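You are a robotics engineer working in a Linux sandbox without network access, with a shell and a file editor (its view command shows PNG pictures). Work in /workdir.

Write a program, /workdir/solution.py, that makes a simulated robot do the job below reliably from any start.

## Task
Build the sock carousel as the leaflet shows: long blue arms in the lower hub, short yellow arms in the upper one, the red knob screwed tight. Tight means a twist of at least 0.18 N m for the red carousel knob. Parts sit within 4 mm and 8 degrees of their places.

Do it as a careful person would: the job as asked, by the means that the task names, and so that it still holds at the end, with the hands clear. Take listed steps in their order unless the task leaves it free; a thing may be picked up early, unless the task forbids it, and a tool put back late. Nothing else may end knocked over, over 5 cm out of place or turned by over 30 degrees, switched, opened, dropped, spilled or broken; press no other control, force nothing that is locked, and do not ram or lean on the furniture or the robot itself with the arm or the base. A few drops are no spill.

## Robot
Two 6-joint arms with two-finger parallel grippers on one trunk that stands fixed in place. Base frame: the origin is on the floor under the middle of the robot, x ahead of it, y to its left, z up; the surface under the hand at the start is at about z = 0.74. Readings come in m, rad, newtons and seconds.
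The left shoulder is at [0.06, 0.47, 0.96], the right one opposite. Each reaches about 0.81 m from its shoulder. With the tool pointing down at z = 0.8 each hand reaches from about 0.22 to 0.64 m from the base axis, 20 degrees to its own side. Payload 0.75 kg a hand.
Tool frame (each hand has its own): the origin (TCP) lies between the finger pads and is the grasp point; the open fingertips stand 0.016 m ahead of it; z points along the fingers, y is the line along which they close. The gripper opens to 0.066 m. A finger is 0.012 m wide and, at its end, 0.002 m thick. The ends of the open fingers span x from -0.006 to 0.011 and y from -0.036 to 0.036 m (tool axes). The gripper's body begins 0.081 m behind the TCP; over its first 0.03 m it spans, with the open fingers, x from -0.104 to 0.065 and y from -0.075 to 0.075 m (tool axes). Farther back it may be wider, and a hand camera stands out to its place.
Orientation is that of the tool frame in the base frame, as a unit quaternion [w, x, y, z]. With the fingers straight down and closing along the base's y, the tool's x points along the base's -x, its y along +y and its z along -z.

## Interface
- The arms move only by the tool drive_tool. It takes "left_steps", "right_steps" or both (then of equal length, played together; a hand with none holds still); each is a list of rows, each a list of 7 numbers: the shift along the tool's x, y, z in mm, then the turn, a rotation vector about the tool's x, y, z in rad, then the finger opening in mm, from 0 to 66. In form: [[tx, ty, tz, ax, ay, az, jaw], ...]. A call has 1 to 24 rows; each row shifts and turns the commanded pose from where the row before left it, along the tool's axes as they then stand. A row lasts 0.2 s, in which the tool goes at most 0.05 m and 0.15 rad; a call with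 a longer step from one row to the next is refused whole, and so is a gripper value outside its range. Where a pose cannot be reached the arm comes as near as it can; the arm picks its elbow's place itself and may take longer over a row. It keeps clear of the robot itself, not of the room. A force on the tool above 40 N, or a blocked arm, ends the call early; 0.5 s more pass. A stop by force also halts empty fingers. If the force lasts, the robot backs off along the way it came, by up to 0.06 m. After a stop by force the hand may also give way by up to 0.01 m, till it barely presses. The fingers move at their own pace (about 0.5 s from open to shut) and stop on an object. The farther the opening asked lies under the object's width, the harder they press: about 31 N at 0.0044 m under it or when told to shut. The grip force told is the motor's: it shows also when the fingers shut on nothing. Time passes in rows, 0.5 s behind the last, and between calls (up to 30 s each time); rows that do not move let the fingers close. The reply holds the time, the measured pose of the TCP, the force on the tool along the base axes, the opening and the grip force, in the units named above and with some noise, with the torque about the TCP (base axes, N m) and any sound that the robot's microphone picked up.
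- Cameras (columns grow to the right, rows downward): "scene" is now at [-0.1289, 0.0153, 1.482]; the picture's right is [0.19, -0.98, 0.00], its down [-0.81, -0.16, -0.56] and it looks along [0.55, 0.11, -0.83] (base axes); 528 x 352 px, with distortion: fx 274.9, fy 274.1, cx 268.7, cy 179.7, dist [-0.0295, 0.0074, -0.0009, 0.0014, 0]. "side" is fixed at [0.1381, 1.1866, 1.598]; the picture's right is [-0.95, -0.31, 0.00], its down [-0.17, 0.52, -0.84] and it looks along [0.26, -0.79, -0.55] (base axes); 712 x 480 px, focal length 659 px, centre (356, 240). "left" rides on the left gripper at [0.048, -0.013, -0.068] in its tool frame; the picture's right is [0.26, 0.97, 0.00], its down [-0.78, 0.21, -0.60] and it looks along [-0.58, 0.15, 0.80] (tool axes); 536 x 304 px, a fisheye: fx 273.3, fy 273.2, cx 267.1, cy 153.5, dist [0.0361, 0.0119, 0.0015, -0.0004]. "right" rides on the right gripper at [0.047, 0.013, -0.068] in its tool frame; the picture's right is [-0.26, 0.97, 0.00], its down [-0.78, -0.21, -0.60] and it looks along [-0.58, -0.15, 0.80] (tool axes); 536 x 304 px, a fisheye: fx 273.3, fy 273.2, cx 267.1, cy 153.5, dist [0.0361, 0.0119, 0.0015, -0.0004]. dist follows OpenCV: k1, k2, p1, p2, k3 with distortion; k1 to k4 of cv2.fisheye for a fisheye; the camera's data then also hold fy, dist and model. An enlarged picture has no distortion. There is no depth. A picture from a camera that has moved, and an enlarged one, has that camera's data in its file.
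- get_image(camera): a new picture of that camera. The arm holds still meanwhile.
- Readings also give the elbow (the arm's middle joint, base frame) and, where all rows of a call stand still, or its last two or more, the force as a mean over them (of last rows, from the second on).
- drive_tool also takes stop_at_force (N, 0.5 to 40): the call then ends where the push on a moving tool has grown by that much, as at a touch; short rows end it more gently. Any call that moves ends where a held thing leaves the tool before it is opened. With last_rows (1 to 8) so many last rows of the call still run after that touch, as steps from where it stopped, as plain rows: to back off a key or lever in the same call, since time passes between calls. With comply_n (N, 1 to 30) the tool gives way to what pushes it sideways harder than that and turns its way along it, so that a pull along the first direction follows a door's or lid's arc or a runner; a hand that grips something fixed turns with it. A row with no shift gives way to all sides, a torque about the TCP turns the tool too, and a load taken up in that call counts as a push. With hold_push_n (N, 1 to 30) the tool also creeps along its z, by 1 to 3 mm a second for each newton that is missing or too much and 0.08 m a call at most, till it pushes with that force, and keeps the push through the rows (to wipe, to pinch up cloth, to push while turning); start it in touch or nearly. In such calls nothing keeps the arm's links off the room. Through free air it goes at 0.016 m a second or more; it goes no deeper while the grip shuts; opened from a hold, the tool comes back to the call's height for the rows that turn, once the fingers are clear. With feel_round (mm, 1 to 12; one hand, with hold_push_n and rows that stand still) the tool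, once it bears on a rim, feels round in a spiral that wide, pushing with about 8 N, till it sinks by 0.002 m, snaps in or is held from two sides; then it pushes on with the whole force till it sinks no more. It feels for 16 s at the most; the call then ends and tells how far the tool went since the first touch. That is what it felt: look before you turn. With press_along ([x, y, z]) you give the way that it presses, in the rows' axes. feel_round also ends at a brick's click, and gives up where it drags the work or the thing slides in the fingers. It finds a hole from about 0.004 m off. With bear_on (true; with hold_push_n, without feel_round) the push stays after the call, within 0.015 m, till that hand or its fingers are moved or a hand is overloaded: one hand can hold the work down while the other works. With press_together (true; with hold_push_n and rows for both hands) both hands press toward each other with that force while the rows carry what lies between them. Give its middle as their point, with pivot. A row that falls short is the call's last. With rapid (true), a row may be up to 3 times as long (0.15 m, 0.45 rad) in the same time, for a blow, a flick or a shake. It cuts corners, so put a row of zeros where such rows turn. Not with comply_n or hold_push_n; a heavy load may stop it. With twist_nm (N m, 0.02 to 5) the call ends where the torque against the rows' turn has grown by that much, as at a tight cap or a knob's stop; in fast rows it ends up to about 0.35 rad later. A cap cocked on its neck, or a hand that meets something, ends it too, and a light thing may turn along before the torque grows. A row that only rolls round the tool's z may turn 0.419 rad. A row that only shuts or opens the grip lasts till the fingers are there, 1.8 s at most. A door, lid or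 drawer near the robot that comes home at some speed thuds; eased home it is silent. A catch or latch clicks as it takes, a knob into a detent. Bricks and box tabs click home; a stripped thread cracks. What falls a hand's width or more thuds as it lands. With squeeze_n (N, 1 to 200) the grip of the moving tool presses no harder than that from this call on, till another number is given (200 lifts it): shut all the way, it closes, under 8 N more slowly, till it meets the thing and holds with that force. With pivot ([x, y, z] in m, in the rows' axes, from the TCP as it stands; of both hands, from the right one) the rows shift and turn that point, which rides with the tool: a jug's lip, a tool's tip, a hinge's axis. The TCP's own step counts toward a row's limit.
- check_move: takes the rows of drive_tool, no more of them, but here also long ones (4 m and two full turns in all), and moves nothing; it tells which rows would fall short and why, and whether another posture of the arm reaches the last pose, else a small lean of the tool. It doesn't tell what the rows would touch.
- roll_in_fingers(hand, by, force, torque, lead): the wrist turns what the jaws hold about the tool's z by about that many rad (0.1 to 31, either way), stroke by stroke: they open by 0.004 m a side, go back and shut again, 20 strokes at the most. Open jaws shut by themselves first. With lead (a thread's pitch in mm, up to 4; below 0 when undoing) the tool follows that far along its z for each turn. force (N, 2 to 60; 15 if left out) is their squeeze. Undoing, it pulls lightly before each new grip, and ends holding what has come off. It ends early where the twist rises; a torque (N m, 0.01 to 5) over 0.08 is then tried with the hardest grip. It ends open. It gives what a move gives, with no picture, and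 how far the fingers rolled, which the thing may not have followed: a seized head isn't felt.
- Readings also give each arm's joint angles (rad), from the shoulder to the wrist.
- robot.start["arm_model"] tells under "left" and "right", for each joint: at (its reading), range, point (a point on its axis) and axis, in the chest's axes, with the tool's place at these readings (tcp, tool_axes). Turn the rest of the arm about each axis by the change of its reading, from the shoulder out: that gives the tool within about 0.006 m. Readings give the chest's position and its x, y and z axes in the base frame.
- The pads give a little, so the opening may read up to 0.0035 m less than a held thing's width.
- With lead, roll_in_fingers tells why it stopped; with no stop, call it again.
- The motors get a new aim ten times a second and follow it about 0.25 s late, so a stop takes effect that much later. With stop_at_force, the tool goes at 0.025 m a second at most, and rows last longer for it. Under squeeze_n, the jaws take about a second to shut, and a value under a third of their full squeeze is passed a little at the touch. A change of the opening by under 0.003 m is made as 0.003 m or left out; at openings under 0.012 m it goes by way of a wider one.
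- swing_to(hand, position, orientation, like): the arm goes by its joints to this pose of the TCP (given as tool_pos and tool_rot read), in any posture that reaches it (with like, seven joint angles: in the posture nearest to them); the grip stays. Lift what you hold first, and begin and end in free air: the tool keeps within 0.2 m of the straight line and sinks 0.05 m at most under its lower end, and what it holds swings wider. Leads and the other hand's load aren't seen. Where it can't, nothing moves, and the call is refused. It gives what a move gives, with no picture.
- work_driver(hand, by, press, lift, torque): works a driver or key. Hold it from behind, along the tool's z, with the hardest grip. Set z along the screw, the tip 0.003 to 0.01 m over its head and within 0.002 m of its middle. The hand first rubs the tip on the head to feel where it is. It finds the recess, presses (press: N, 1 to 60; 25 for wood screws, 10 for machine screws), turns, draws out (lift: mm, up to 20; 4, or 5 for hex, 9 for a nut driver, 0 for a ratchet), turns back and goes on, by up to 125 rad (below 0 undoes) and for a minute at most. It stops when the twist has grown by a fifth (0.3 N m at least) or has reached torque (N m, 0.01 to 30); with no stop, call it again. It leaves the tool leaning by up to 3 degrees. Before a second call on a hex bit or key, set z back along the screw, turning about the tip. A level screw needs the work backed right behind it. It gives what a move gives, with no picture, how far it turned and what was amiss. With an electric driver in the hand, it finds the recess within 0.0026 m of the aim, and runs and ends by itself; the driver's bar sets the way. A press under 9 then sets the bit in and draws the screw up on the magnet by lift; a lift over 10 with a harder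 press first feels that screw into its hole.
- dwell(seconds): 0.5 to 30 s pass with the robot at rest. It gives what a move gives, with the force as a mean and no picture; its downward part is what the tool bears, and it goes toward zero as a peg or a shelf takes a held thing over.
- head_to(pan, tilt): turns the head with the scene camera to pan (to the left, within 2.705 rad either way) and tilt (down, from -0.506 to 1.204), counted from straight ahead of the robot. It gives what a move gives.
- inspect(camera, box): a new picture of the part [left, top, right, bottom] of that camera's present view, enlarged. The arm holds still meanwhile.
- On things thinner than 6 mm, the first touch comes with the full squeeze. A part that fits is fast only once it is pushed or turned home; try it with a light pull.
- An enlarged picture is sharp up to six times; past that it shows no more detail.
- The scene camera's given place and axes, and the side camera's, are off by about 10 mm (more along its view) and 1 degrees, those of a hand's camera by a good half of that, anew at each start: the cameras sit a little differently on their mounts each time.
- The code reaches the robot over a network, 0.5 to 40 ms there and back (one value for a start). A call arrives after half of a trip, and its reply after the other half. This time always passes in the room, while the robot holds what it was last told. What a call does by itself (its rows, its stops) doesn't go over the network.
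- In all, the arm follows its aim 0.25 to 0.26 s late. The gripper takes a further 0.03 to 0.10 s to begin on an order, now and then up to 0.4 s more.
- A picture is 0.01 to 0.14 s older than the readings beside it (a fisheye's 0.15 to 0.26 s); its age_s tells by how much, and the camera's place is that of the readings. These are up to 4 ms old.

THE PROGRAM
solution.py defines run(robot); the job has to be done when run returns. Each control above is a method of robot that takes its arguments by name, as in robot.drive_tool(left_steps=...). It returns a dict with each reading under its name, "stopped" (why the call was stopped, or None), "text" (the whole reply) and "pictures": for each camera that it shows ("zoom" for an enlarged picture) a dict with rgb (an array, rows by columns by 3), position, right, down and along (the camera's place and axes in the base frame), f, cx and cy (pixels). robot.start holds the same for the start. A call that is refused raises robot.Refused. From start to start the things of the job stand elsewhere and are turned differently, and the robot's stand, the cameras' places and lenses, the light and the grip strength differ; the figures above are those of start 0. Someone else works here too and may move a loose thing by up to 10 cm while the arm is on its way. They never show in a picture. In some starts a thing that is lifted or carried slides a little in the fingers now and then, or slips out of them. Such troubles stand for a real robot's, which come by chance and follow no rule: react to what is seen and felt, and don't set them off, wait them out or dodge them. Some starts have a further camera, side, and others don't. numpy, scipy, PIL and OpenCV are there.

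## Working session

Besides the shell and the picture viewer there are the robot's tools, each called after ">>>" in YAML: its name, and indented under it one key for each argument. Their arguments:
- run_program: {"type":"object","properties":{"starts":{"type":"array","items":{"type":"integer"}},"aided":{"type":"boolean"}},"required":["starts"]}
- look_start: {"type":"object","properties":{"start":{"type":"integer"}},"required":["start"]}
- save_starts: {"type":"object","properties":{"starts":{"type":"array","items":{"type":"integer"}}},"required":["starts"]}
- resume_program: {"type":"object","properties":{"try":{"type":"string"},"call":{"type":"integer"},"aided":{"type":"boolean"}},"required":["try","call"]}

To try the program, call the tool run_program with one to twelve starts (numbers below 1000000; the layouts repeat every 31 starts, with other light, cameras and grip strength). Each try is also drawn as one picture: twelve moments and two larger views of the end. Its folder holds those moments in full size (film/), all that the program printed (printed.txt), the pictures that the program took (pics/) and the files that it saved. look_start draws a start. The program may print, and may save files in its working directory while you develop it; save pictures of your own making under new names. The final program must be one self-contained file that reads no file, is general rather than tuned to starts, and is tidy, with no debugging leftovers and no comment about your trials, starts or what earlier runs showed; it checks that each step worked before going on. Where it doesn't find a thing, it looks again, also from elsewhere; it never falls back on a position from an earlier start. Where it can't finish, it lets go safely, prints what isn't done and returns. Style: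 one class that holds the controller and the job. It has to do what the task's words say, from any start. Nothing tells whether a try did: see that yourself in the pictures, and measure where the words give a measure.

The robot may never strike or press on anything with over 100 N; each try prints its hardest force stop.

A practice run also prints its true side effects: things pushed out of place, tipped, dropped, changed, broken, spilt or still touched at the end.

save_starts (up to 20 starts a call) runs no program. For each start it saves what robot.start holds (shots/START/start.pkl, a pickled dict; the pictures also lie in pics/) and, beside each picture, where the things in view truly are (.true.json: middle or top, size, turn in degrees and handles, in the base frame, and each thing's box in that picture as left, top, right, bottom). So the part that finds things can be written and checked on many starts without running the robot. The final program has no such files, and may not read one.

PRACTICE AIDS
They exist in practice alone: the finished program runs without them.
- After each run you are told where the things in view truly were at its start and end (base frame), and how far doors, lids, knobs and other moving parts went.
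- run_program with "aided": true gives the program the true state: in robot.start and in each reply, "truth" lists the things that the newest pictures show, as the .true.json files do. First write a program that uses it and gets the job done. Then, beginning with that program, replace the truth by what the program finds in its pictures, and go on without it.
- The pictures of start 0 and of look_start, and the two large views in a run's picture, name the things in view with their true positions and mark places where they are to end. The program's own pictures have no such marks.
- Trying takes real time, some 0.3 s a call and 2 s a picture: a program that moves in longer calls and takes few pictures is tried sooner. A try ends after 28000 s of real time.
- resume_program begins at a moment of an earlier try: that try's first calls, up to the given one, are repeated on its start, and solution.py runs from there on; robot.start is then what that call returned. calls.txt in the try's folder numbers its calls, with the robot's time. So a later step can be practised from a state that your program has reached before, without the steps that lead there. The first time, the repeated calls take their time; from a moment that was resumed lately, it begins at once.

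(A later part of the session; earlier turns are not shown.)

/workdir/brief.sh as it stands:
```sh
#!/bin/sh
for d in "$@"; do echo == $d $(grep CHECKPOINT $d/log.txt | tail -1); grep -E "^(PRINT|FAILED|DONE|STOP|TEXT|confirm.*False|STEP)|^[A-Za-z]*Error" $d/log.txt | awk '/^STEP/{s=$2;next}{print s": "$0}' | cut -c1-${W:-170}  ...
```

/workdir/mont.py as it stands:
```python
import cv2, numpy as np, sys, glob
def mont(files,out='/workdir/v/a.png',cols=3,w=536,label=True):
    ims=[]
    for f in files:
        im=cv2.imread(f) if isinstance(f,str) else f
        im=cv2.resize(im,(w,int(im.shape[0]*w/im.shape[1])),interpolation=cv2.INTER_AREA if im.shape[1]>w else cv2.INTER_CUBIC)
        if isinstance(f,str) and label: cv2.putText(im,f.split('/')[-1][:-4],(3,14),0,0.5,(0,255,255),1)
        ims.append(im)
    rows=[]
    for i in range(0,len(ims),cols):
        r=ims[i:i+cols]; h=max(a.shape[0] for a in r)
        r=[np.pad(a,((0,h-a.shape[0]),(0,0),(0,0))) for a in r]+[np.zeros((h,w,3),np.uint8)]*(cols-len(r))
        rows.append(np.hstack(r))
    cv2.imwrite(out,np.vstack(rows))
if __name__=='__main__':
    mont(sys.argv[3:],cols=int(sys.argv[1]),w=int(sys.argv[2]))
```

>>> run_program:
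  starts: [0,2,5,18,20,25]

```text
start 0: the program ran to its end; ended at 1239 s after 1004 calls; force stops 0; side effects: none; picture: runs/022_start0/film.png
truly, at the start (base frame, m): carousel foot middle [0.397, 0.048, 0.859], turned -35.0 degrees; blue hub middle [0.399, 0.443, 0.76], turned 121.0 degrees; long blue peg arm middle [0.647, 0.501, 0.756], turned -29.0 degrees; long blue peg arm middle [0.345, 0.332, 0.756], turned -66.0 degrees; long blue peg arm middle [0.57, 0.362, 0.768], turned -3.0 degrees; long blue peg arm middle [0.568, 0.322, 0.768], turned -3.0 degrees; long blue peg arm middle [0.515, 0.244, 0.763], turned -54.0 degrees; yellow hub middle [0.413, -0.231, 0.76], turned 77.0 degrees; short yellow peg arm middle [0.532, -0.087, 0.748], turned 16.0 degrees; short yellow peg arm middle [0.551, -0.195, 0.768], turned 0.0 degrees; short yellow peg arm middle [0.551, -0.235, 0.768], turned 0.0 degrees; short yellow peg arm middle [0.551, -0.275, 0.768], turned 0.0 degrees; short yellow peg arm middle [0.569, -0.386, 0.749], turned 149.0 degrees; white carousel post middle [0.49, 0.423, 0.785], turned 88.0 degrees; white flanged spool middle [0.432, -0.112, 0.776], turned -34.0 degrees; teal hub cover middle [0.435, -0.324, 0.761], turned -90.0 degrees
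truly, at the end (base frame, m): carousel foot middle [0.397, 0.048, 0.859], turned -35.0 degrees; blue hub middle [0.396, 0.048, 0.847], turned -57.0 degrees; long blue peg arm middle [0.348, -0.011, 0.852], turned -129.0 degrees; long blue peg arm middle [0.401, 0.125, 0.851], turned 87.0 degrees; long blue peg arm middle [0.325, 0.076, 0.85], turned 159.0 degrees; long blue peg arm middle [0.438, -0.016, 0.853], turned -57.0 degrees; long blue peg arm middle [0.471, 0.068, 0.852], turned 15.0 degrees; yellow hub middle [0.396, 0.049, 0.927], turned -169.0 degrees; short yellow peg arm middle [0.532, -0.087, 0.748], turned 16.0 degrees; short yellow peg arm middle [0.436, 0.093, 0.932], turned 47.0 degrees; short yellow peg arm middle [0.389, -0.011, 0.933], turned -97.0 degrees; short yellow peg arm middle [0.338, 0.037, 0.932], turned -169.0 degrees; short yellow peg arm middle [0.367, 0.101, 0.931], turned 119.0 degrees; white carousel post middle [0.397, 0.048, 0.798], turned 141.0 degrees; white flanged spool middle [0.397, 0.048, 0.888], turned -92.0 degrees; teal hub cover middle [0.435, -0.325, 0.761], turned -90.0 degrees

start 2: the program ran to its end; ended at 1974 s after 1608 calls; force stops 0; side effects: none; picture: runs/022_start2/film.png
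truly, at the start (base frame, m): carousel foot middle [0.487, -0.034, 0.859], turned 88.0 degrees; blue hub middle [0.361, 0.418, 0.757], turned 67.0 degrees; long blue peg arm middle [0.554, 0.457, 0.759], turned 170.0 degrees; long blue peg arm middle [0.568, 0.365, 0.768], turned 0.0 degrees; long blue peg arm middle [0.568, 0.325, 0.768], turned 0.0 degrees; long blue peg arm middle [0.568, 0.285, 0.768], turned 0.0 degrees; long blue peg arm middle [0.572, 0.205, 0.763], turned -139.0 degrees; yellow hub middle [0.445, -0.292, 0.76], turned -87.0 degrees; short yellow peg arm middle [0.556, -0.206, 0.768], turned 3.0 degrees; short yellow peg arm middle [0.559, -0.246, 0.768], turned 3.0 degrees; short yellow peg arm middle [0.561, -0.286, 0.768], turned 3.0 degrees; short yellow peg arm middle [0.563, -0.326, 0.768], turned 3.0 degrees; short yellow peg arm middle [0.565, -0.366, 0.768], turned 3.0 degrees; white carousel post middle [0.336, 0.315, 0.777], turned 128.0 degrees; white flanged spool middle [0.352, -0.161, 0.768], turned -35.0 degrees; teal hub cover middle [0.446, -0.365, 0.761], turned 86.0 degrees
truly, at the end (base frame, m): carousel foot middle [0.389, 0.076, 0.859], turned 89.0 degrees; blue hub middle [0.389, 0.076, 0.848], turned -110.0 degrees; long blue peg arm middle [0.312, 0.079, 0.851], turned 178.0 degrees; long blue peg arm middle [0.367, 0.15, 0.853], turned 106.0 degrees; long blue peg arm middle [0.452, 0.119, 0.853], turned 34.0 degrees; long blue peg arm middle [0.449, 0.029, 0.851], turned -38.0 degrees; long blue peg arm middle [0.363, 0.004, 0.85], turned -110.0 degrees; yellow hub middle [0.389, 0.076, 0.928], turned -27.0 degrees; short yellow peg arm middle [0.431, 0.118, 0.933], turned 45.0 degrees; short yellow peg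 arm middle [0.442, 0.049, 0.932], turned -27.0 degrees; short yellow peg arm middle [0.361, 0.129, 0.933], turned 117.0 degrees; short yellow peg arm middle [0.33, 0.066, 0.932], turned -171.0 degrees; short yellow peg arm middle [0.38, 0.017, 0.931], turned -99.0 degrees; white carousel post middle [0.389, 0.076, 0.798], turned 143.0 degrees; white flanged spool middle [0.39, 0.076, 0.888], turned -94.0 degrees; teal hub cover middle [0.444, -0.363, 0.761], turned 87.0 degrees

start 5: the program ran to its end; ended at 927 s after 764 calls; force stops 3, the hardest at 49 N; side effects: sa long is still touched; sa long is still touched; picture: runs/022_start5/film.png
truly, at the start (base frame, m): carousel foot middle [0.575, 0.078, 0.859], turned -21.0 degrees; blue hub middle [0.399, 0.357, 0.758], turned -98.0 degrees; long blue peg arm middle [0.624, 0.485, 0.765], turned -172.0 degrees; long blue peg arm middle [0.384, 0.475, 0.756], turned -128.0 degrees; long blue peg arm middle [0.598, 0.385, 0.768], turned 8.0 degrees; long blue peg arm middle [0.59, 0.269, 0.763], turned -83.0 degrees; long blue peg arm middle [0.464, 0.246, 0.764], turned -3.0 degrees; yellow hub middle [0.485, -0.235, 0.76], turned -90.0 degrees; short yellow peg arm middle [0.391, -0.227, 0.756], turned -39.0 degrees; short yellow peg arm middle [0.601, -0.195, 0.768], turned 0.0 degrees; short yellow peg arm middle [0.601, -0.235, 0.768], turned 0.0 degrees; short yellow peg arm middle [0.601, -0.275, 0.768], turned 0.0 degrees; short yellow peg arm middle [0.601, -0.315, 0.768], turned 0.0 degrees; white carousel post middle [0.474, 0.517, 0.777], turned -12.0 degrees; white flanged spool middle [0.403, -0.126, 0.768], turned 119.0 degrees; teal hub cover middle [0.494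, -0.349, 0.761], turned 35.0 degrees
truly, at the end (base frame, m): carousel foot middle [0.436, 0.104, 0.859], turned -11.0 degrees; blue hub middle [0.436, 0.104, 0.848], turned -7.0 degrees; long blue peg arm middle [0.625, 0.485, 0.765], turned -172.0 degrees; long blue peg arm middle [0.466, 0.178, 0.869], turned 69.0 degrees; long blue peg arm middle [0.523, 0.538, 0.756], turned 180.0 degrees; long blue peg arm middle [0.467, 0.17, 0.836], turned -115.0 degrees; long blue peg arm middle [0.38, 0.157, 0.849], turned 137.0 degrees; yellow hub middle [0.485, -0.235, 0.76], turned -90.0 degrees; short yellow peg arm middle [0.391, -0.227, 0.756], turned -39.0 degrees; short yellow peg arm middle [0.601, -0.195, 0.768], turned 0.0 degrees; short yellow peg arm middle [0.601, -0.235, 0.768], turned 0.0 degrees; short yellow peg arm middle [0.601, -0.275, 0.768], turned 0.0 degrees; short yellow peg arm middle [0.601, -0.315, 0.768], turned 0.0 degrees; white carousel post middle [0.436, 0.104, 0.798], turned -17.0 degrees; white flanged spool middle [0.391, -0.062, 0.768], turned 119.0 degrees; teal hub cover middle [0.494, -0.349, 0.761], turned 35.0 degrees

start 18: the program ran to its end; ended at 328 s after 219 calls; force stops 0; side effects: none; picture: runs/022_start18/film.png
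truly, at the start (base frame, m): carousel foot middle [0.569, 0.043, 0.859], turned -101.0 degrees; blue hub middle [0.433, 0.37, 0.76], turned 6.0 degrees; long blue peg arm middle [0.601, 0.454, 0.767], turned -24.0 degrees; long blue peg arm middle [0.606, 0.394, 0.768], turned 9.0 degrees; long blue peg arm middle [0.612, 0.354, 0.768], turned 9.0 degrees; long blue peg arm middle [0.619, 0.315, 0.768], turned 9.0 degrees; long blue peg arm middle [0.625, 0.275, 0.768], turned 9.0 degrees; yellow hub middle [0.485, -0.235, 0.76], turned -90.0 degrees; short yellow peg arm middle [0.403, -0.316, 0.756], turned -81.0 degrees; short yellow peg arm middle [0.601, -0.195, 0.768], turned 0.0 degrees; short yellow peg arm middle [0.601, -0.235, 0.768], turned 0.0 degrees; short yellow peg arm middle [0.601, -0.275, 0.768], turned 0.0 degrees; short yellow peg arm middle [0.601, -0.315, 0.768], turned 0.0 degrees; white carousel post middle [0.45, 0.506, 0.751], turned 9.0 degrees; white flanged spool middle [0.492, -0.115, 0.776], turned -96.0 degrees; teal hub cover middle [0.485, -0.324, 0.761], turned -90.0 degrees
truly, at the end (base frame, m): carousel foot middle [0.443, 0.062, 0.859], turned -99.0 degrees; blue hub middle [0.433, 0.37, 0.76], turned 6.0 degrees; long blue peg arm middle [0.601, 0.454, 0.767], turned -24.0 degrees; long blue peg arm middle [0.606, 0.394, 0.768], turned 9.0 degrees; long blue peg arm middle [0.612, 0.354, 0.768], turned 9.0 degrees; long blue peg arm middle [0.619, 0.315, 0.768], turned 9.0 degrees; long blue peg arm middle [0.625, 0.275, 0.768], turned 9.0 degrees; yellow hub middle [0.485, -0.235, 0.76], turned -90.0 degrees; short yellow peg arm middle [0.403, -0.316, 0.756], turned -81.0 degrees; short yellow peg arm middle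 [0.601, -0.195, 0.768], turned 0.0 degrees; short yellow peg arm middle [0.601, -0.235, 0.768], turned 0.0 degrees; short yellow peg arm middle [0.601, -0.275, 0.768], turned 0.0 degrees; short yellow peg arm middle [0.601, -0.315, 0.768], turned 0.0 degrees; white carousel post middle [0.447, 0.506, 0.751], turned 5.0 degrees; white flanged spool middle [0.492, -0.115, 0.776], turned -96.0 degrees; teal hub cover middle [0.485, -0.324, 0.761], turned -90.0 degrees

start 20: the program ran to its end; ended at 930 s after 745 calls; force stops 0; side effects: none; picture: runs/022_start20/film.png
truly, at the start (base frame, m): carousel foot middle [0.537, 0.056, 0.859], turned -129.0 degrees; blue hub middle [0.485, 0.442, 0.76], turned -90.0 degrees; long blue peg arm middle [0.41, 0.424, 0.744], turned -90.0 degrees; long blue peg arm middle [0.708, 0.482, 0.744], turned 88.0 degrees; long blue peg arm middle [0.618, 0.371, 0.768], turned 0.0 degrees; long blue peg arm middle [0.618, 0.331, 0.768], turned 0.0 degrees; long blue peg arm middle [0.548, 0.239, 0.763], turned -82.0 degrees; yellow hub middle [0.508, -0.204, 0.76], turned -101.0 degrees; short yellow peg arm middle [0.419, -0.113, 0.756], turned 124.0 degrees; short yellow peg arm middle [0.619, -0.199, 0.768], turned -3.0 degrees; short yellow peg arm middle [0.617, -0.239, 0.768], turned -3.0 degrees; short yellow peg arm middle [0.615, -0.279, 0.768], turned -3.0 degrees; short yellow peg arm middle [0.613, -0.319, 0.768], turned -3.0 degrees; white carousel post middle [0.513, 0.524, 0.777], turned -178.0 degrees; white flanged spool middle [0.412, -0.231, 0.768], turned 169.0 degrees; teal hub cover middle [0.463, -0.31, 0.761], turned 115.0 degrees
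truly, at the end (base frame, m): carousel foot middle [0.44, 0.059, 0.859], turned -128.0 degrees; blue hub middle [0.44, 0.059, 0.848], turned -104.0 degrees; long blue peg arm middle [0.421, -0.015, 0.853], turned -104.0 degrees; long blue peg arm middle [0.708, 0.482, 0.744], turned 88.0 degrees; long blue peg arm middle [0.499, 0.108, 0.851], turned 40.0 degrees; long blue peg arm middle [0.363, 0.055, 0.852], turned -176.0 degrees; long blue peg arm middle [0.411, 0.13, 0.851], turned 112.0 degrees; yellow hub middle [0.508, -0.204, 0.76], turned -101.0 degrees; short yellow peg arm middle [0.419, -0.113, 0.756], turned 124.0 degrees; short yellow peg arm middle [0.619, -0.199, 0.768], turned -3.0 degrees; short yellow peg arm middle [0.617, -0.239, 0.768], turned -3.0 degrees; short yellow peg arm middle [0.615, -0.279, 0.768], turned -3.0 degrees; short yellow peg arm middle [0.613, -0.319, 0.768], turned -3.0 degrees; white carousel post middle [0.439, 0.059, 0.798], turned 166.0 degrees; white flanged spool middle [0.412, -0.231, 0.768], turned 169.0 degrees; teal hub cover middle [0.463, -0.31, 0.761], turned 115.0 degrees

start 25: the program ran to its end; ended at 1514 s after 1222 calls; force stops 0; side effects: none; picture: runs/022_start25/film.png
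truly, at the start (base frame, m): carousel foot middle [0.549, 0.065, 0.859], turned 5.0 degrees; blue hub middle [0.493, 0.432, 0.76], turned -89.0 degrees; long blue peg arm middle [0.599, 0.512, 0.759], turned -136.0 degrees; long blue peg arm middle [0.626, 0.404, 0.768], turned 1.0 degrees; long blue peg arm middle [0.406, 0.374, 0.744], turned 80.0 degrees; long blue peg arm middle [0.627, 0.324, 0.768], turned 1.0 degrees; long blue peg arm middle [0.536, 0.31, 0.764], turned 94.0 degrees; yellow hub middle [0.426, -0.223, 0.759], turned 14.0 degrees; short yellow peg arm middle [0.643, -0.092, 0.749], turned -163.0 degrees; short yellow peg arm middle [0.601, -0.195, 0.768], turned 0.0 degrees; short yellow peg arm middle [0.601, -0.235, 0.768], turned 0.0 degrees; short yellow peg arm middle [0.513, -0.184, 0.752], turned -108.0 degrees; short yellow peg arm middle [0.549, -0.345, 0.752], turned 85.0 degrees; white carousel post middle [0.412, 0.237, 0.777], turned -118.0 degrees; white flanged spool middle [0.41, -0.117, 0.768], turned 148.0 degrees; teal hub cover middle [0.419, -0.312, 0.753], turned 163.0 degrees
truly, at the end (base frame, m): carousel foot middle [0.438, 0.051, 0.859], turned 5.0 degrees; blue hub middle [0.437, 0.051, 0.847], turned 170.0 degrees; long blue peg arm middle [0.362, 0.065, 0.85], turned 170.0 degrees; long blue peg arm middle [0.49, -0.004, 0.853], turned -46.0 degrees; long blue peg arm middle [0.401, -0.016, 0.851], turned -118.0 degrees; long blue peg arm middle [0.506, 0.085, 0.853], turned 26.0 degrees; long blue peg arm middle [0.427, 0.127, 0.851], turned 98.0 degrees; yellow hub middle [0.438, 0.051, 0.928], turned -39.0 degrees; short yellow peg arm middle [0.642, -0.09, 0.749], turned -166.0 degrees; short yellow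 peg arm middle [0.416, -0.005, 0.932], turned -111.0 degrees; short yellow peg arm middle [0.422, 0.109, 0.932], turned 105.0 degrees; short yellow peg arm middle [0.515, -0.184, 0.752], turned -107.0 degrees; short yellow peg arm middle [0.378, 0.055, 0.929], turned 177.0 degrees; white carousel post middle [0.438, 0.051, 0.798], turned -96.0 degrees; white flanged spool middle [0.438, 0.051, 0.887], turned 177.0 degrees; teal hub cover middle [0.419, -0.312, 0.753], turned 163.0 degrees
```

```bash
cd /workdir; ./brief.sh runs/022*
```

```text
== runs/022_start0 CHECKPOINT 15 call 918 t 1126.1 real 2573 cpu 189
16: PRINT Setback: the yellow arm cannot be taken. ['add_arm', 'fetch']
16: PRINT Setback: the yellow arm cannot be taken. ['add_arm', 'fetch']
16: PRINT Setback: the yellow arm cannot be taken. ['add_arm', 'fetch']
16: PRINT Setback: the yellow arm cannot be taken. ['add_arm', 'fetch']
16: FAILED Traceback (most recent call last):
16: RuntimeError: too many setbacks
== runs/022_start18 CHECKPOINT 2 call 156 t 229.0 real 488 cpu 82
3: PRINT Setback: the post is not where it was. ['add_round', 'onto_rod', 'fetch', 'miss']
3: PRINT Setback: the post cannot be taken. ['add_round', 'onto_rod', 'fetch']
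3: PRINT Setback: the post cannot be taken. ['add_round', 'onto_rod', 'fetch']
3: PRINT Setback: the post cannot be taken. ['add_round', 'onto_rod', 'fetch']
3: FAILED Traceback (most recent call last):
3: RuntimeError: too many setbacks
== runs/022_start2 CHECKPOINT 16 call 1528 t 1864.9 real 4267 cpu 300
3: TEXT 212 drive_tool left hand out of reach, approached as far as the arm can: row 2 (row 2: the arm would meet the other arm; short by 0.004 m and 0.0 rad)
3: PRINT Setback: a move fell short. ['add_round', 'sink', 'creep', 'shift', 'check']
5: PRINT Setback: the blue arm does not go in. ['add_arm', 'insert', 'enter']
12: PRINT Setback: the yellow arm was missed. ['add_arm', 'fetch', 'take']
12: PRINT Setback: the yellow arm was missed. ['add_arm', 'fetch', 'take']
13: PRINT Setback: the yellow arm was missed. ['add_arm', 'fetch', 'take']
13: PRINT Setback: the yellow arm was missed. ['add_arm', 'fetch', 'take']
13: PRINT Setback: the yellow arm was missed. ['add_arm', 'fetch', 'take']
16: PRINT Setback: the yellow arm was missed. ['add_arm', 'fetch', 'take']
17: PRINT Setback: the cover cannot be taken. ['add_round', 'onto_rod', 'fetch']
17: PRINT Setback: the cover cannot be taken. ['add_round', 'onto_rod', 'fetch']
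17: PRINT Setback: the cover cannot be taken. ['add_round', 'onto_rod', 'fetch']
== runs/022_start20 CHECKPOINT 8 call 681 t 846.4 real 1880 cpu 141
3: TEXT 174 drive_tool left hand out of reach, approached as far as the arm can: row 3 (row 3: the arm would meet the other arm; short by 0.004 m and 0.0 rad)
3: PRINT Setback: a move fell short. ['add_round', 'sink', 'creep', 'shift', 'check']
8: PRINT Setback: the blue arm does not go down. ['add_arm', 'insert']
9: PRINT Setback: the blue arm cannot be taken. ['add_arm', 'fetch']
9: PRINT Setback: the blue arm cannot be taken. ['add_arm', 'fetch']
9: PRINT Setback: the blue arm cannot be taken. ['add_arm', 'fetch']
9: PRINT Setback: the blue arm cannot be taken. ['add_arm', 'fetch']
9: FAILED Traceback (most recent call last):
9: RuntimeError: too many setbacks
== runs/022_start25 CHECKPOINT 14 call 1142 t 1408.2 real 2938 cpu 221
7: PRINT Setback: the blue arm was missed. ['add_arm', 'fetch', 'take']
12: PRINT Setback: the yellow arm was missed. ['add_arm', 'fetch', 'take']
12: PRINT Setback: the yellow arm was missed. ['add_arm', 'fetch', 'take']
13: PRINT Setback: the yellow arm does not go down. ['add_arm', 'insert']
15: PRINT Setback: the yellow arm cannot be taken. ['add_arm', 'fetch']
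15: PRINT Setback: the yellow arm cannot be taken. ['add_arm', 'fetch']
15: PRINT Setback: the yellow arm cannot be taken. ['add_arm', 'fetch']
15: PRINT Setback: the yellow arm cannot be taken. ['add_arm', 'fetch']
15: FAILED Traceback (most recent call last):
15: RuntimeError: too many setbacks
== runs/022_start5 CHECKPOINT 5 call 305 t 394.6 real 870 cpu 94
6: confirm blue arm False
6: PRINT Setback: the blue arm is not in its slot. ['add_arm', 'insert', 'miss']
6: STOP drive_tool stopped in row 2 (left hand): the force on the tool passed its limit at 40 N (the readings are from after the stop); the commanded pose is now the meas
6: TEXT 537 drive_tool stops so far: 1, the hardest at 40 N | stopped in row 2 (left hand): the force on the tool passed its limit at 40 N (the readings are from after th
6: PRINT Setback: stopped in row 2 (left hand): the force on the tool passed its limit at 40 N (the readings are from after the stop); the commanded pose is now the measu
6: TEXT 538 swing_to stops so far: 1, the hardest at 40 N
6: TEXT 539 swing_to stops so far: 1, the hardest at 40 N
6: TEXT 540 drive_tool stops so far: 1, the hardest at 40 N
6: TEXT 541 swing_to stops so far: 1, the hardest at 40 N
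6: TEXT 542 drive_tool stops so far: 1, the hardest at 40 N
6: TEXT 543 drive_tool stops so far: 1, the hardest at 40 N
6: TEXT 544 drive_tool stops so far: 1, the hardest at 40 N
```

```bash
cd /workdir; for s in 2 25; do grep -v refused runs/022_start$s/log.txt | grep -B9 "was missed" | grep -v "^--" | grep "plan\|locate\|creep\|jaw\|missed" | cut -c1-150 | head -${K:-21}; echo; done
```

```text
plan yellow arm [ 517. -206.  773.] ('right', 'right', (0, 38, -45, 180), (0, 38, -45, 180), 'room 2.8 cost 72', array([ 35.,  50.,  91.,  80., -18., 
 locate 145 arm 0.93 112 [ 516.   -205.91  772.56] [-0.54  0.22 -0.03  0.    0.01  0.11]
  creep [ 0.9 -0.7 -5.7] cmd [ 3.  -0.5 -4.1] -> [0.1 0.8 0.2] F [-4.8, -2.6, 3.3]
  creep [ 0.1  0.8 -8.8] cmd [-0.8  2.3 -8.6] -> [-1.1 -0.4 -0.7] F [-5.1, -3.6, 3.7]
  creep [-1.1 -0.4 -8.7] cmd [ -3.3  -5.2 -12.4] -> [-0.3 -2.   0.2] F [0.6, 1.9, 2.9]
  creep [-0.3 -2.  -0.8] cmd [ 4.9  3.6 12.6] -> [0.7 0.9 1.1] F [-1.6, -0.8, -1.3]
  jaw right (0, 200) 14.9 27.6 [0.2 0.2 0.1]
PRINT Setback: the yellow arm was missed. ['add_arm', 'fetch', 'take']
plan yellow arm [ 519. -247.  772.] ('right', 'right', (0, 30, 15, 180), (0, 30, 15, 180), 'room 2.5 cost 64', array([  23.,   75.,   27.,    5.,   93
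 locate 151 arm 0.91 128 [ 518.94 -246.38  772.47] [0.4  0.54 0.   0.   0.   0.03]
  creep [ 0.7  1.3 -4.8] cmd [ 1.6  3.  -1.2] -> [-0.2 -0.8  0.8] F [-15.4, -6.4, -0.4]
  creep [-0.2 -0.8 -8.2] cmd [ -0.4  -4.1 -11.6] -> [ 0.4 -0.2 -0.2] F [-2.4, -0.5, 1.7]
  creep [ 0.4 -0.2 -8.2] cmd [-0.1 -0.4 -9.9] -> [0.7 0.7 0.2] F [-12.4, -3.8, 4.6]
  jaw right (0, 200) 17.0 27.5 [ 0.6  0.1 -0.1]
PRINT Setback: the yellow arm was missed. ['add_arm', 'fetch', 'take']
plan yellow arm [ 518. -245.  772.] ('right', 'right', (0, 38, -45, 180), (0, 38, -45, 180), 'room 4.1 cost 59', array([ 32.,  48.,  95.,  78., -20., 
 locate 168 arm 0.93 114 [ 518.04 -245.62  772.44] [ 0.02 -0.4   0.   -0.    0.   -0.06]
  creep [ 0.5 -0.8 -5.3] cmd [ 0.7 -1.2 -5.4] -> [-0.5 -0.6 -0.2] F [-5.1, -1.7, 4.5]
  creep [-0.5 -0.6 -9.2] cmd [ -3.7  -3.4 -12.5] -> [-0.6  0.7 -0.7] F [1.2, 0.8, 2.3]
  creep [-0.6  0.7 -8.7] cmd [ 1.9  5.  -5.3] -> [0.3 1.5 1.7] F [-4.8, -3.3, 3.5]
  creep [0.3 1.5 0.7] cmd [0.3 1.5 0.7] -> [ 0.9 -1.3  0.2] F [-4.6, -4.1, 3.6]

plan blue arm [567. 401. 774.] ('left', 'left', (0, 100, -15, 0), (0, 100, -15, 0), 'room 8.0 cost 60', array([-7., 66., 45.,  4., 55., -9.])) 0.1s
 locate 65 arm 0.58 42 [566.92 401.89 773.53] [-0.35  0.85 -0.02  0.    0.   -0.04]
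  creep [-0.9  1.  -6.1] cmd [-0.8  1.4 -5.9] -> [ 0.7 -0.3 -0. ] F [2.9, -1.2, 2.8]
  creep [ 0.7 -0.3 -9. ] cmd [ 3.5 -4.1 -3.5] -> [-0.2 -0.3 -0.4] F [-14.6, 3.0, 1.7]
  creep [-0.2 -0.3 -8.4] cmd [ 1.6 -0.6 -8. ] -> [-2.2  0.6 -2.2] F [-6.1, 1.2, 2.4]
  creep [-2.2  0.6 -3.2] cmd [-2.9  4.1  5.6] -> [ 3.  -1.3  2.9] F [9.3, -1.0, 0.1]
PRINT Setback: the blue arm was missed. ['add_arm', 'fetch', 'take']
plan yellow arm [ 562. -191.  773.] ('right', 'right', (0, 38, -45, 180), (0, 38, -45, 180), 'room 3.8 cost 56', array([ 35.,  57.,  75., -72.,  25., 
 locate 128 arm 0.88 97 [ 562.3  -191.83  772.56] [ 0.68 -0.6   0.   -0.    0.    0.16]
  creep [-0.8 -0.7 -5.8] cmd [ -4.7  -4.3 -11.3] -> [-0.3  0.8 -0. ] F [0.7, 1.3, 3.4]
  creep [-0.3  0.8 -9. ] cmd [ 2.3  5.  -4.1] -> [ 1.2  0.7 -0.5] F [-6.6, -5.7, 3.7]
  creep [ 1.2  0.7 -8.5] cmd [ 1.5  1.5 -8.1] -> [0.5 0.1 0. ] F [-7.2, -5.6, 4.3]
  jaw right (0, 200) 15.1 22.2 [0.4 0.2 0.1]
PRINT Setback: the yellow arm was missed. ['add_arm', 'fetch', 'take']
plan yellow arm [ 562. -191.  772.] ('right', 'right', (0, 38, -45, 180), (0, 38, -45, 180), 'room 3.8 cost 56', array([ 35.,  57.,  76., -72.,  25., 
 locate 134 arm 0.89 100 [ 562.51 -191.42  772.44] [ 0.61 -0.63  0.01 -0.    0.    0.  ]
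  creep [ 0.2 -0.  -5.6] cmd [ 1.3 -0.1 -4.7] -> [ 0.1 -0.  -0.3] F [-6.7, -4.2, 3.2]
  creep [ 0.1 -0.  -9.3] cmd [ 0.1 -0.  -9.3] -> [0.  0.4 0.8] F [-6.8, -4.3, 3.9]
  creep [ 0.   0.4 -7.2] cmd [-1.2  2.7 -7.2] -> [-0.2  0.3  0. ] F [-7.1, -4.7, 5.1]
  jaw right (0, 200) 14.8 22.0 [0.5 1.4 0. ]
PRINT Setback: the yellow arm was missed. ['add_arm', 'fetch', 'take']
```

```bash
cd /workdir/runs/022_start2; python3 ../../mont.py 3 520 143_exam.jpg 144_exam.jpg 145_arm.jpg; grep "examine 143" log.txt
```

```text
 examine 143 yellow arm 0.88 [ 516.5 -206.1  772.6] hd 4 tilt 6
```

View /workdir/v/a.png

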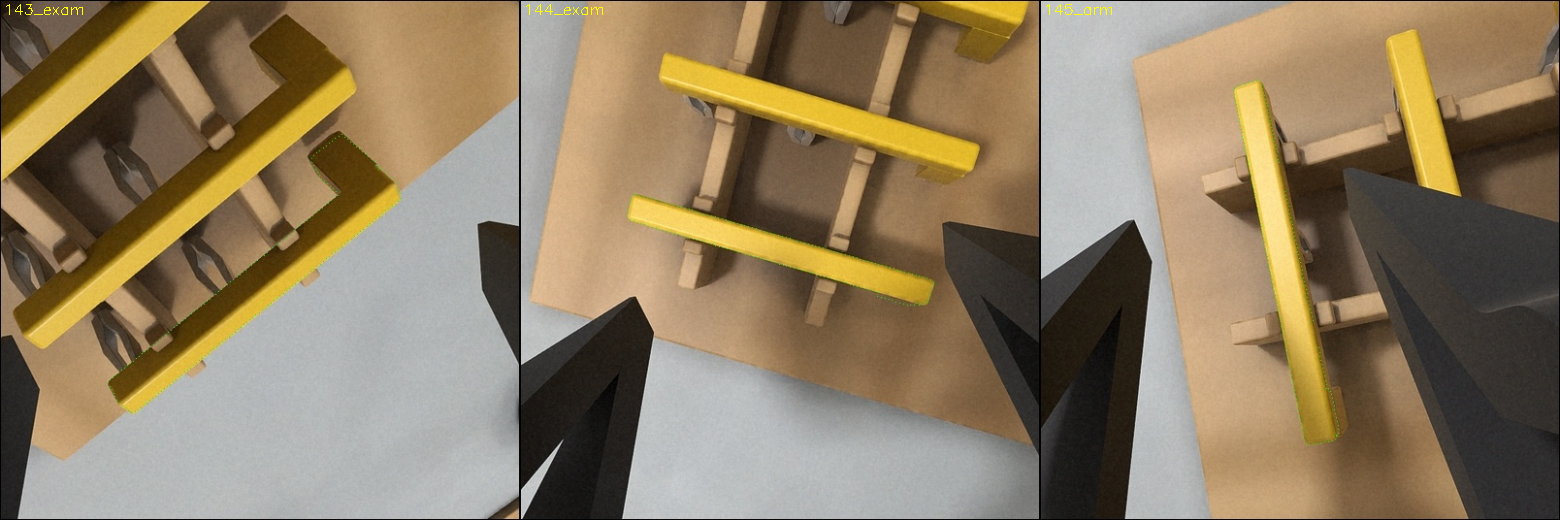

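```bash
cd /workdir && wc -l src/*.py && cat build.sh && cat exp.py && cat brief.sh
```

```text
   189 src/10_geometry.py
    63 src/20_shapes.py
   134 src/25_models.py
   251 src/30_vision.py
    20 src/32_mosaic.py
   105 src/35_search.py
   294 src/40_motion.py
    81 src/50_looking.py
    66 src/55_calibrating.py
   172 src/60_finding.py
   259 src/70_handling.py
   285 src/75_placing.py
   170 src/80_arms.py
    62 src/90_job.py
  2151 total
#!/bin/sh
cd /workdir; cat src/*.py > core.py; python3 -c "import core"
"dev: logging subclass"
from dev import *
import tru
from t10 import report
import builtins
core.print=lambda *a: log('PRINT',*a,[f.name for f in traceback.extract_tb(sys.exc_info()[2]) if f.filename.endswith('core.py')][1:] if sys.exc_info()[0] else '')
core.ATTEMPTS=4
D=[1,1,1,57.3,57.3,57.3]
class Dev(CarouselBuilder):
    n=0
    def snap(self,*a,**k):
        s=super().snap(*a,**k); Dev.n+=1; s.n=Dev.n; return s
    def overview(self,*a,**k):
        s=super().overview(*a,**k); Dev.n+=1; s.n=Dev.n; return s
    def save(self,things,shots,tag):
        for s in shots: cv2.imwrite(f'{s.n:03d}_{tag}.jpg'.replace(' ',''),draw(things,s))
    def locate(self,thing,shots,*a,**k):
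        p=thing.pose; m=super().locate(thing,shots,*a,**k); shots=[shots]; log(' locate',shots[0].n,thing.shape.kind,'%.2f %d'%(m,thing.score),thing.pose[:3,3],gap(p,thing.pose)*D); self.save([thing],shots,thing.shape.kind); return m
    def swing(self,hand,q):
        try: super().swing(hand,q)
        except self.robot.Refused:
            o=self.other(hand); log(' refused',hand.name,hand.q.round(),'->',q.round(),forward(hand,q)[:3,3].round(),'room %.0f'%self.room(hand,q,self.arm_points(o)),'other',o.q.round()); raise
    def creep(self,hand,point,target,*a):
        e=target-carry(hand.pose,point); a0=forward(hand,hand.aim)[:3,3]; m=super().creep(hand,point,target,*a); log('  creep',e.round(1),'cmd',(forward(hand,hand.aim)[:3,3]-a0).round(1),'->',m.round(1),'F',self.reply[hand.name+'_contact_force']); return m
    def sink(self,hand,tip,steps,*a,**k):
        z=hand.pose[2,3]; c=self.robot.n; r=super().sink(hand,tip,steps,*a,**k); log(' sink',r,'%.1f of %.1f'%(z-hand.pose[2,3],sum(steps)),'extra calls',self.robot.n-c-len(steps)); return r
    def glide(self,hand,goal,*a,**k):
        r=super().glide(hand,goal,*a,**k); log('  glide',hand.name,goal[:3,3].round(),'miss',(goal[:3,3]-hand.pose[:3,3]).round(1),np.degrees(gap(hand.pose,goal)[3:]).round(1),'q',hand.q.round(0),'F',self.reply[hand.name+'_contact_force'],'w %.1f'%hand.width); return r
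    def set_jaw(self,hand,*a):
        p=hand.pose; super().set_jaw(hand,*a)
        if a[0]==0 or len(a)>1: log('  jaw',hand.name,a,'%.1f'%hand.width,self.reply[hand.name+'_grasp_force'],(hand.pose[:3,3]-p[:3,3]).round(1))
    def spy_fit(self,f,*a,**k):
        old=core.fit; seen=[]
        def g(things,d,shots,*b): r=old(things,d,shots,*b); seen.append((things,shots)); return r
        core.fit=g
        try: return f(*a,**k),seen[-1]
        finally: core.fit=old
    def observe(self,hand,task,shots,steady=False):
        p,w=hand.held.pose,task.work.pose; c=[s.pose for s in shots]
        r,((part,work),_)=self.spy_fit(super().observe,hand,task,shots,steady); self.save([part,work],shots,'obs')
        log(' observe',[s.n for s in shots],r,'%.2f %.2f'%(part.match,work.match),'part',(gap(p,part.pose)*D).round(1),'work',(work.pose[:3,3]-w[:3,3]).round(1),np.degrees(gap(w,work.pose)[3:]).round(1),'cam',*[(s.pose-a)[:3,3].round(1) for s,a in zip(shots,c)],'sep %.0f'%angle(shots[0].pose[:3,3]-w[:3,3]-(238*UP if task.work is self.foot else 0),shots[-1].pose[:3,3]-w[:3,3]-(238*UP if task.work is self.foot else 0)),'tip',(carry(inv(task.goal()),carry(part.pose,task.tip))-task.tip).round(1)); return r
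    def height_of(self,part,task,shot):
        c=shot.pose; r,(pair,_)=self.spy_fit(super().height_of,part,task,shot); self.save(pair,[shot],'conf'); log(' height',shot.n,part.name,r and round(r,1),np.array([t.match for t in pair]),'cam',(shot.pose-c)[:3,3].round(1)); return r
    def confirm(self,part):
        r=super().confirm(part); log('confirm',part.name,r); return r
    def measure_grip(self,hand):
        p=hand.held.pose; old=self.snap; keep=[]
        def sn(*a,**k): keep.append(old(*a,**k)); return keep[-1]
        self.snap=sn
        try: super().measure_grip(hand)
        finally: del self.snap
        if keep: self.save([hand.held],keep,'grip'); log(' grip',keep[0].n,(gap(p,hand.held.pose)*D).round(1))
    def plan_fetch(self,thing,later):
        t=time.process_time(); p=super().plan_fetch(thing,later); log('plan',thing.name,thing.pose[:3,3].round(),p and (p.hand.name,p.last.name,p.grasp.style,p.final.style,'room %.1f cost %.0f'%(p.room,p.cost),p.q.round()),'%.1fs'%(time.process_time()-t)); return p
    def enter(self,hand,task):
        log('enter',hand.name,hand.held.name,' '.join('%s=%s'%(k,np.round(v)) for k,v in vars(task.way).items())); return super().enter(hand,task)
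    def meeting(self,g,*a):
        t=time.process_time(); q=super().meeting(g,*a); log('meeting',q.round(),forward(g,q)[:3,3].round(),'%.1fs'%(time.process_time()-t)); return q
    def survey(self,hand):
        t=time.process_time(); shots=super().survey(hand); self.save(self.things+self.boards,shots,'survey'); pickle.dump([pack(s)|dict(screens=s.screens) for s in shots],open(f'survey_{hand.name}.pkl','wb')); log('survey',[s.size for s in shots],[int(s.f) for s in shots],'%.0fs'%(time.process_time()-t)); return shots
    def first_look(self):
        s=super().first_look(); pickle.dump(pack(s)|dict(screens=s.screens),open('scene.pkl','wb')); log('rough',self.front,report(self,start_no())); return s
    def calibrate_all(self,shot):
        e=self.eye; super().calibrate_all(shot); log('eye',gap(e,self.eye)*D,self.front); log('cal',[(h.offset,gap(h.nominal,h.mount)[:3]) for h in self.hands],np.array([s.miss for s in self.sightings]))
    def prepare(self):
        super().prepare(); log('fine',report(self,start_no(),False),np.array([x.match for x in self.boards]))
    def search(self,name,shots,region):
        t=super().search(name,shots,region)
        if region.sum()<2000 or self.lost:
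            self.save([t],shots,'exam'); log(' examine',shots[0].n,name,'%.2f'%t.match,t.pose[:3,3].round(1),'hd %.0f tilt %.0f'%(heading(t.pose[:3,0]),angle(t.pose[:3,2],UP)))
        return t
    def turn_hub(self,hub,turn):
        p=hub.pose; log('turn',turn); super().turn_hub(hub,turn); log(' turned %.1f'%heading((inv(p)@hub.pose)[:3,0]))
    def find_turn(self,hand,hub):
        old=core.fit; t=time.process_time()
        def f(things,d,shots,*a):
            r=old(things,d,shots,*a); self.save(things,shots,'turn'); log(' find_turn',shots[0].n,np.array([x.match for x in things]),np.array([heading(x.pose[:3,0])%72 for x in things]).round(1)); return r
        core.fit=f
        try: super().find_turn(hand,hub)
        finally: core.fit=old
    def checkpoint(self,tag):
        r=self.robot; self.robot=None; rep=self.reply; self.reply=None; pickle.dump((self,Dev.n),open(f'cp_{tag}.pkl','wb')); self.robot=r; self.reply=rep; log('CHECKPOINT',tag,'call',r.n,'t',rep['time'],'real %.0f cpu %.0f'%(time.time()-r.t0,time.process_time()))
def start_no(): return int(os.getcwd().split('start')[-1].split('_')[0])
def resume(robot,run,tag):
    b,Dev.n=pickle.load(open(f'/workdir/runs/{run}/cp_{tag}.pkl','rb')); r=Spy(robot); now=robot.start; r.start=pickle.load(open(f'/workdir/runs/{run}/start.pkl','rb')); pickle.dump(r.start,open('start.pkl','wb')); b.robot=r; b.note(now)
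    for t in b.things+b.boards+b.lost: t.shape=SHAPES[t.name]
    return b
def go(robot,run=None,tag=None,last=99):
    try:
        if run: b=resume(robot,run,tag)
        else: b=Dev(Spy(robot)); pickle.dump(robot.start,open('start.pkl','wb'))
        for k,step in enumerate(b.steps()):
            if run and k<=tag: continue
            if k>last: break
            log('STEP',k,step[0].__name__,[a for a in step[1:] if not isinstance(a,Record)]); b.persist(*step); b.checkpoint(k)
        log('DONE')
        return b
    except Exception: log('FAILED',traceback.format_exc())
#!/bin/sh
for d in "$@"; do echo == $d $(grep CHECKPOINT $d/log.txt | tail -1); grep -E "^(PRINT|FAILED|DONE|STOP|TEXT|confirm.*False|STEP)|^[A-Za-z]*Error" $d/log.txt | awk '/^STEP/{s=$2;next}{print s": "$0}' | cut -c1-${W:-170} | head -${N:-12}; done
```

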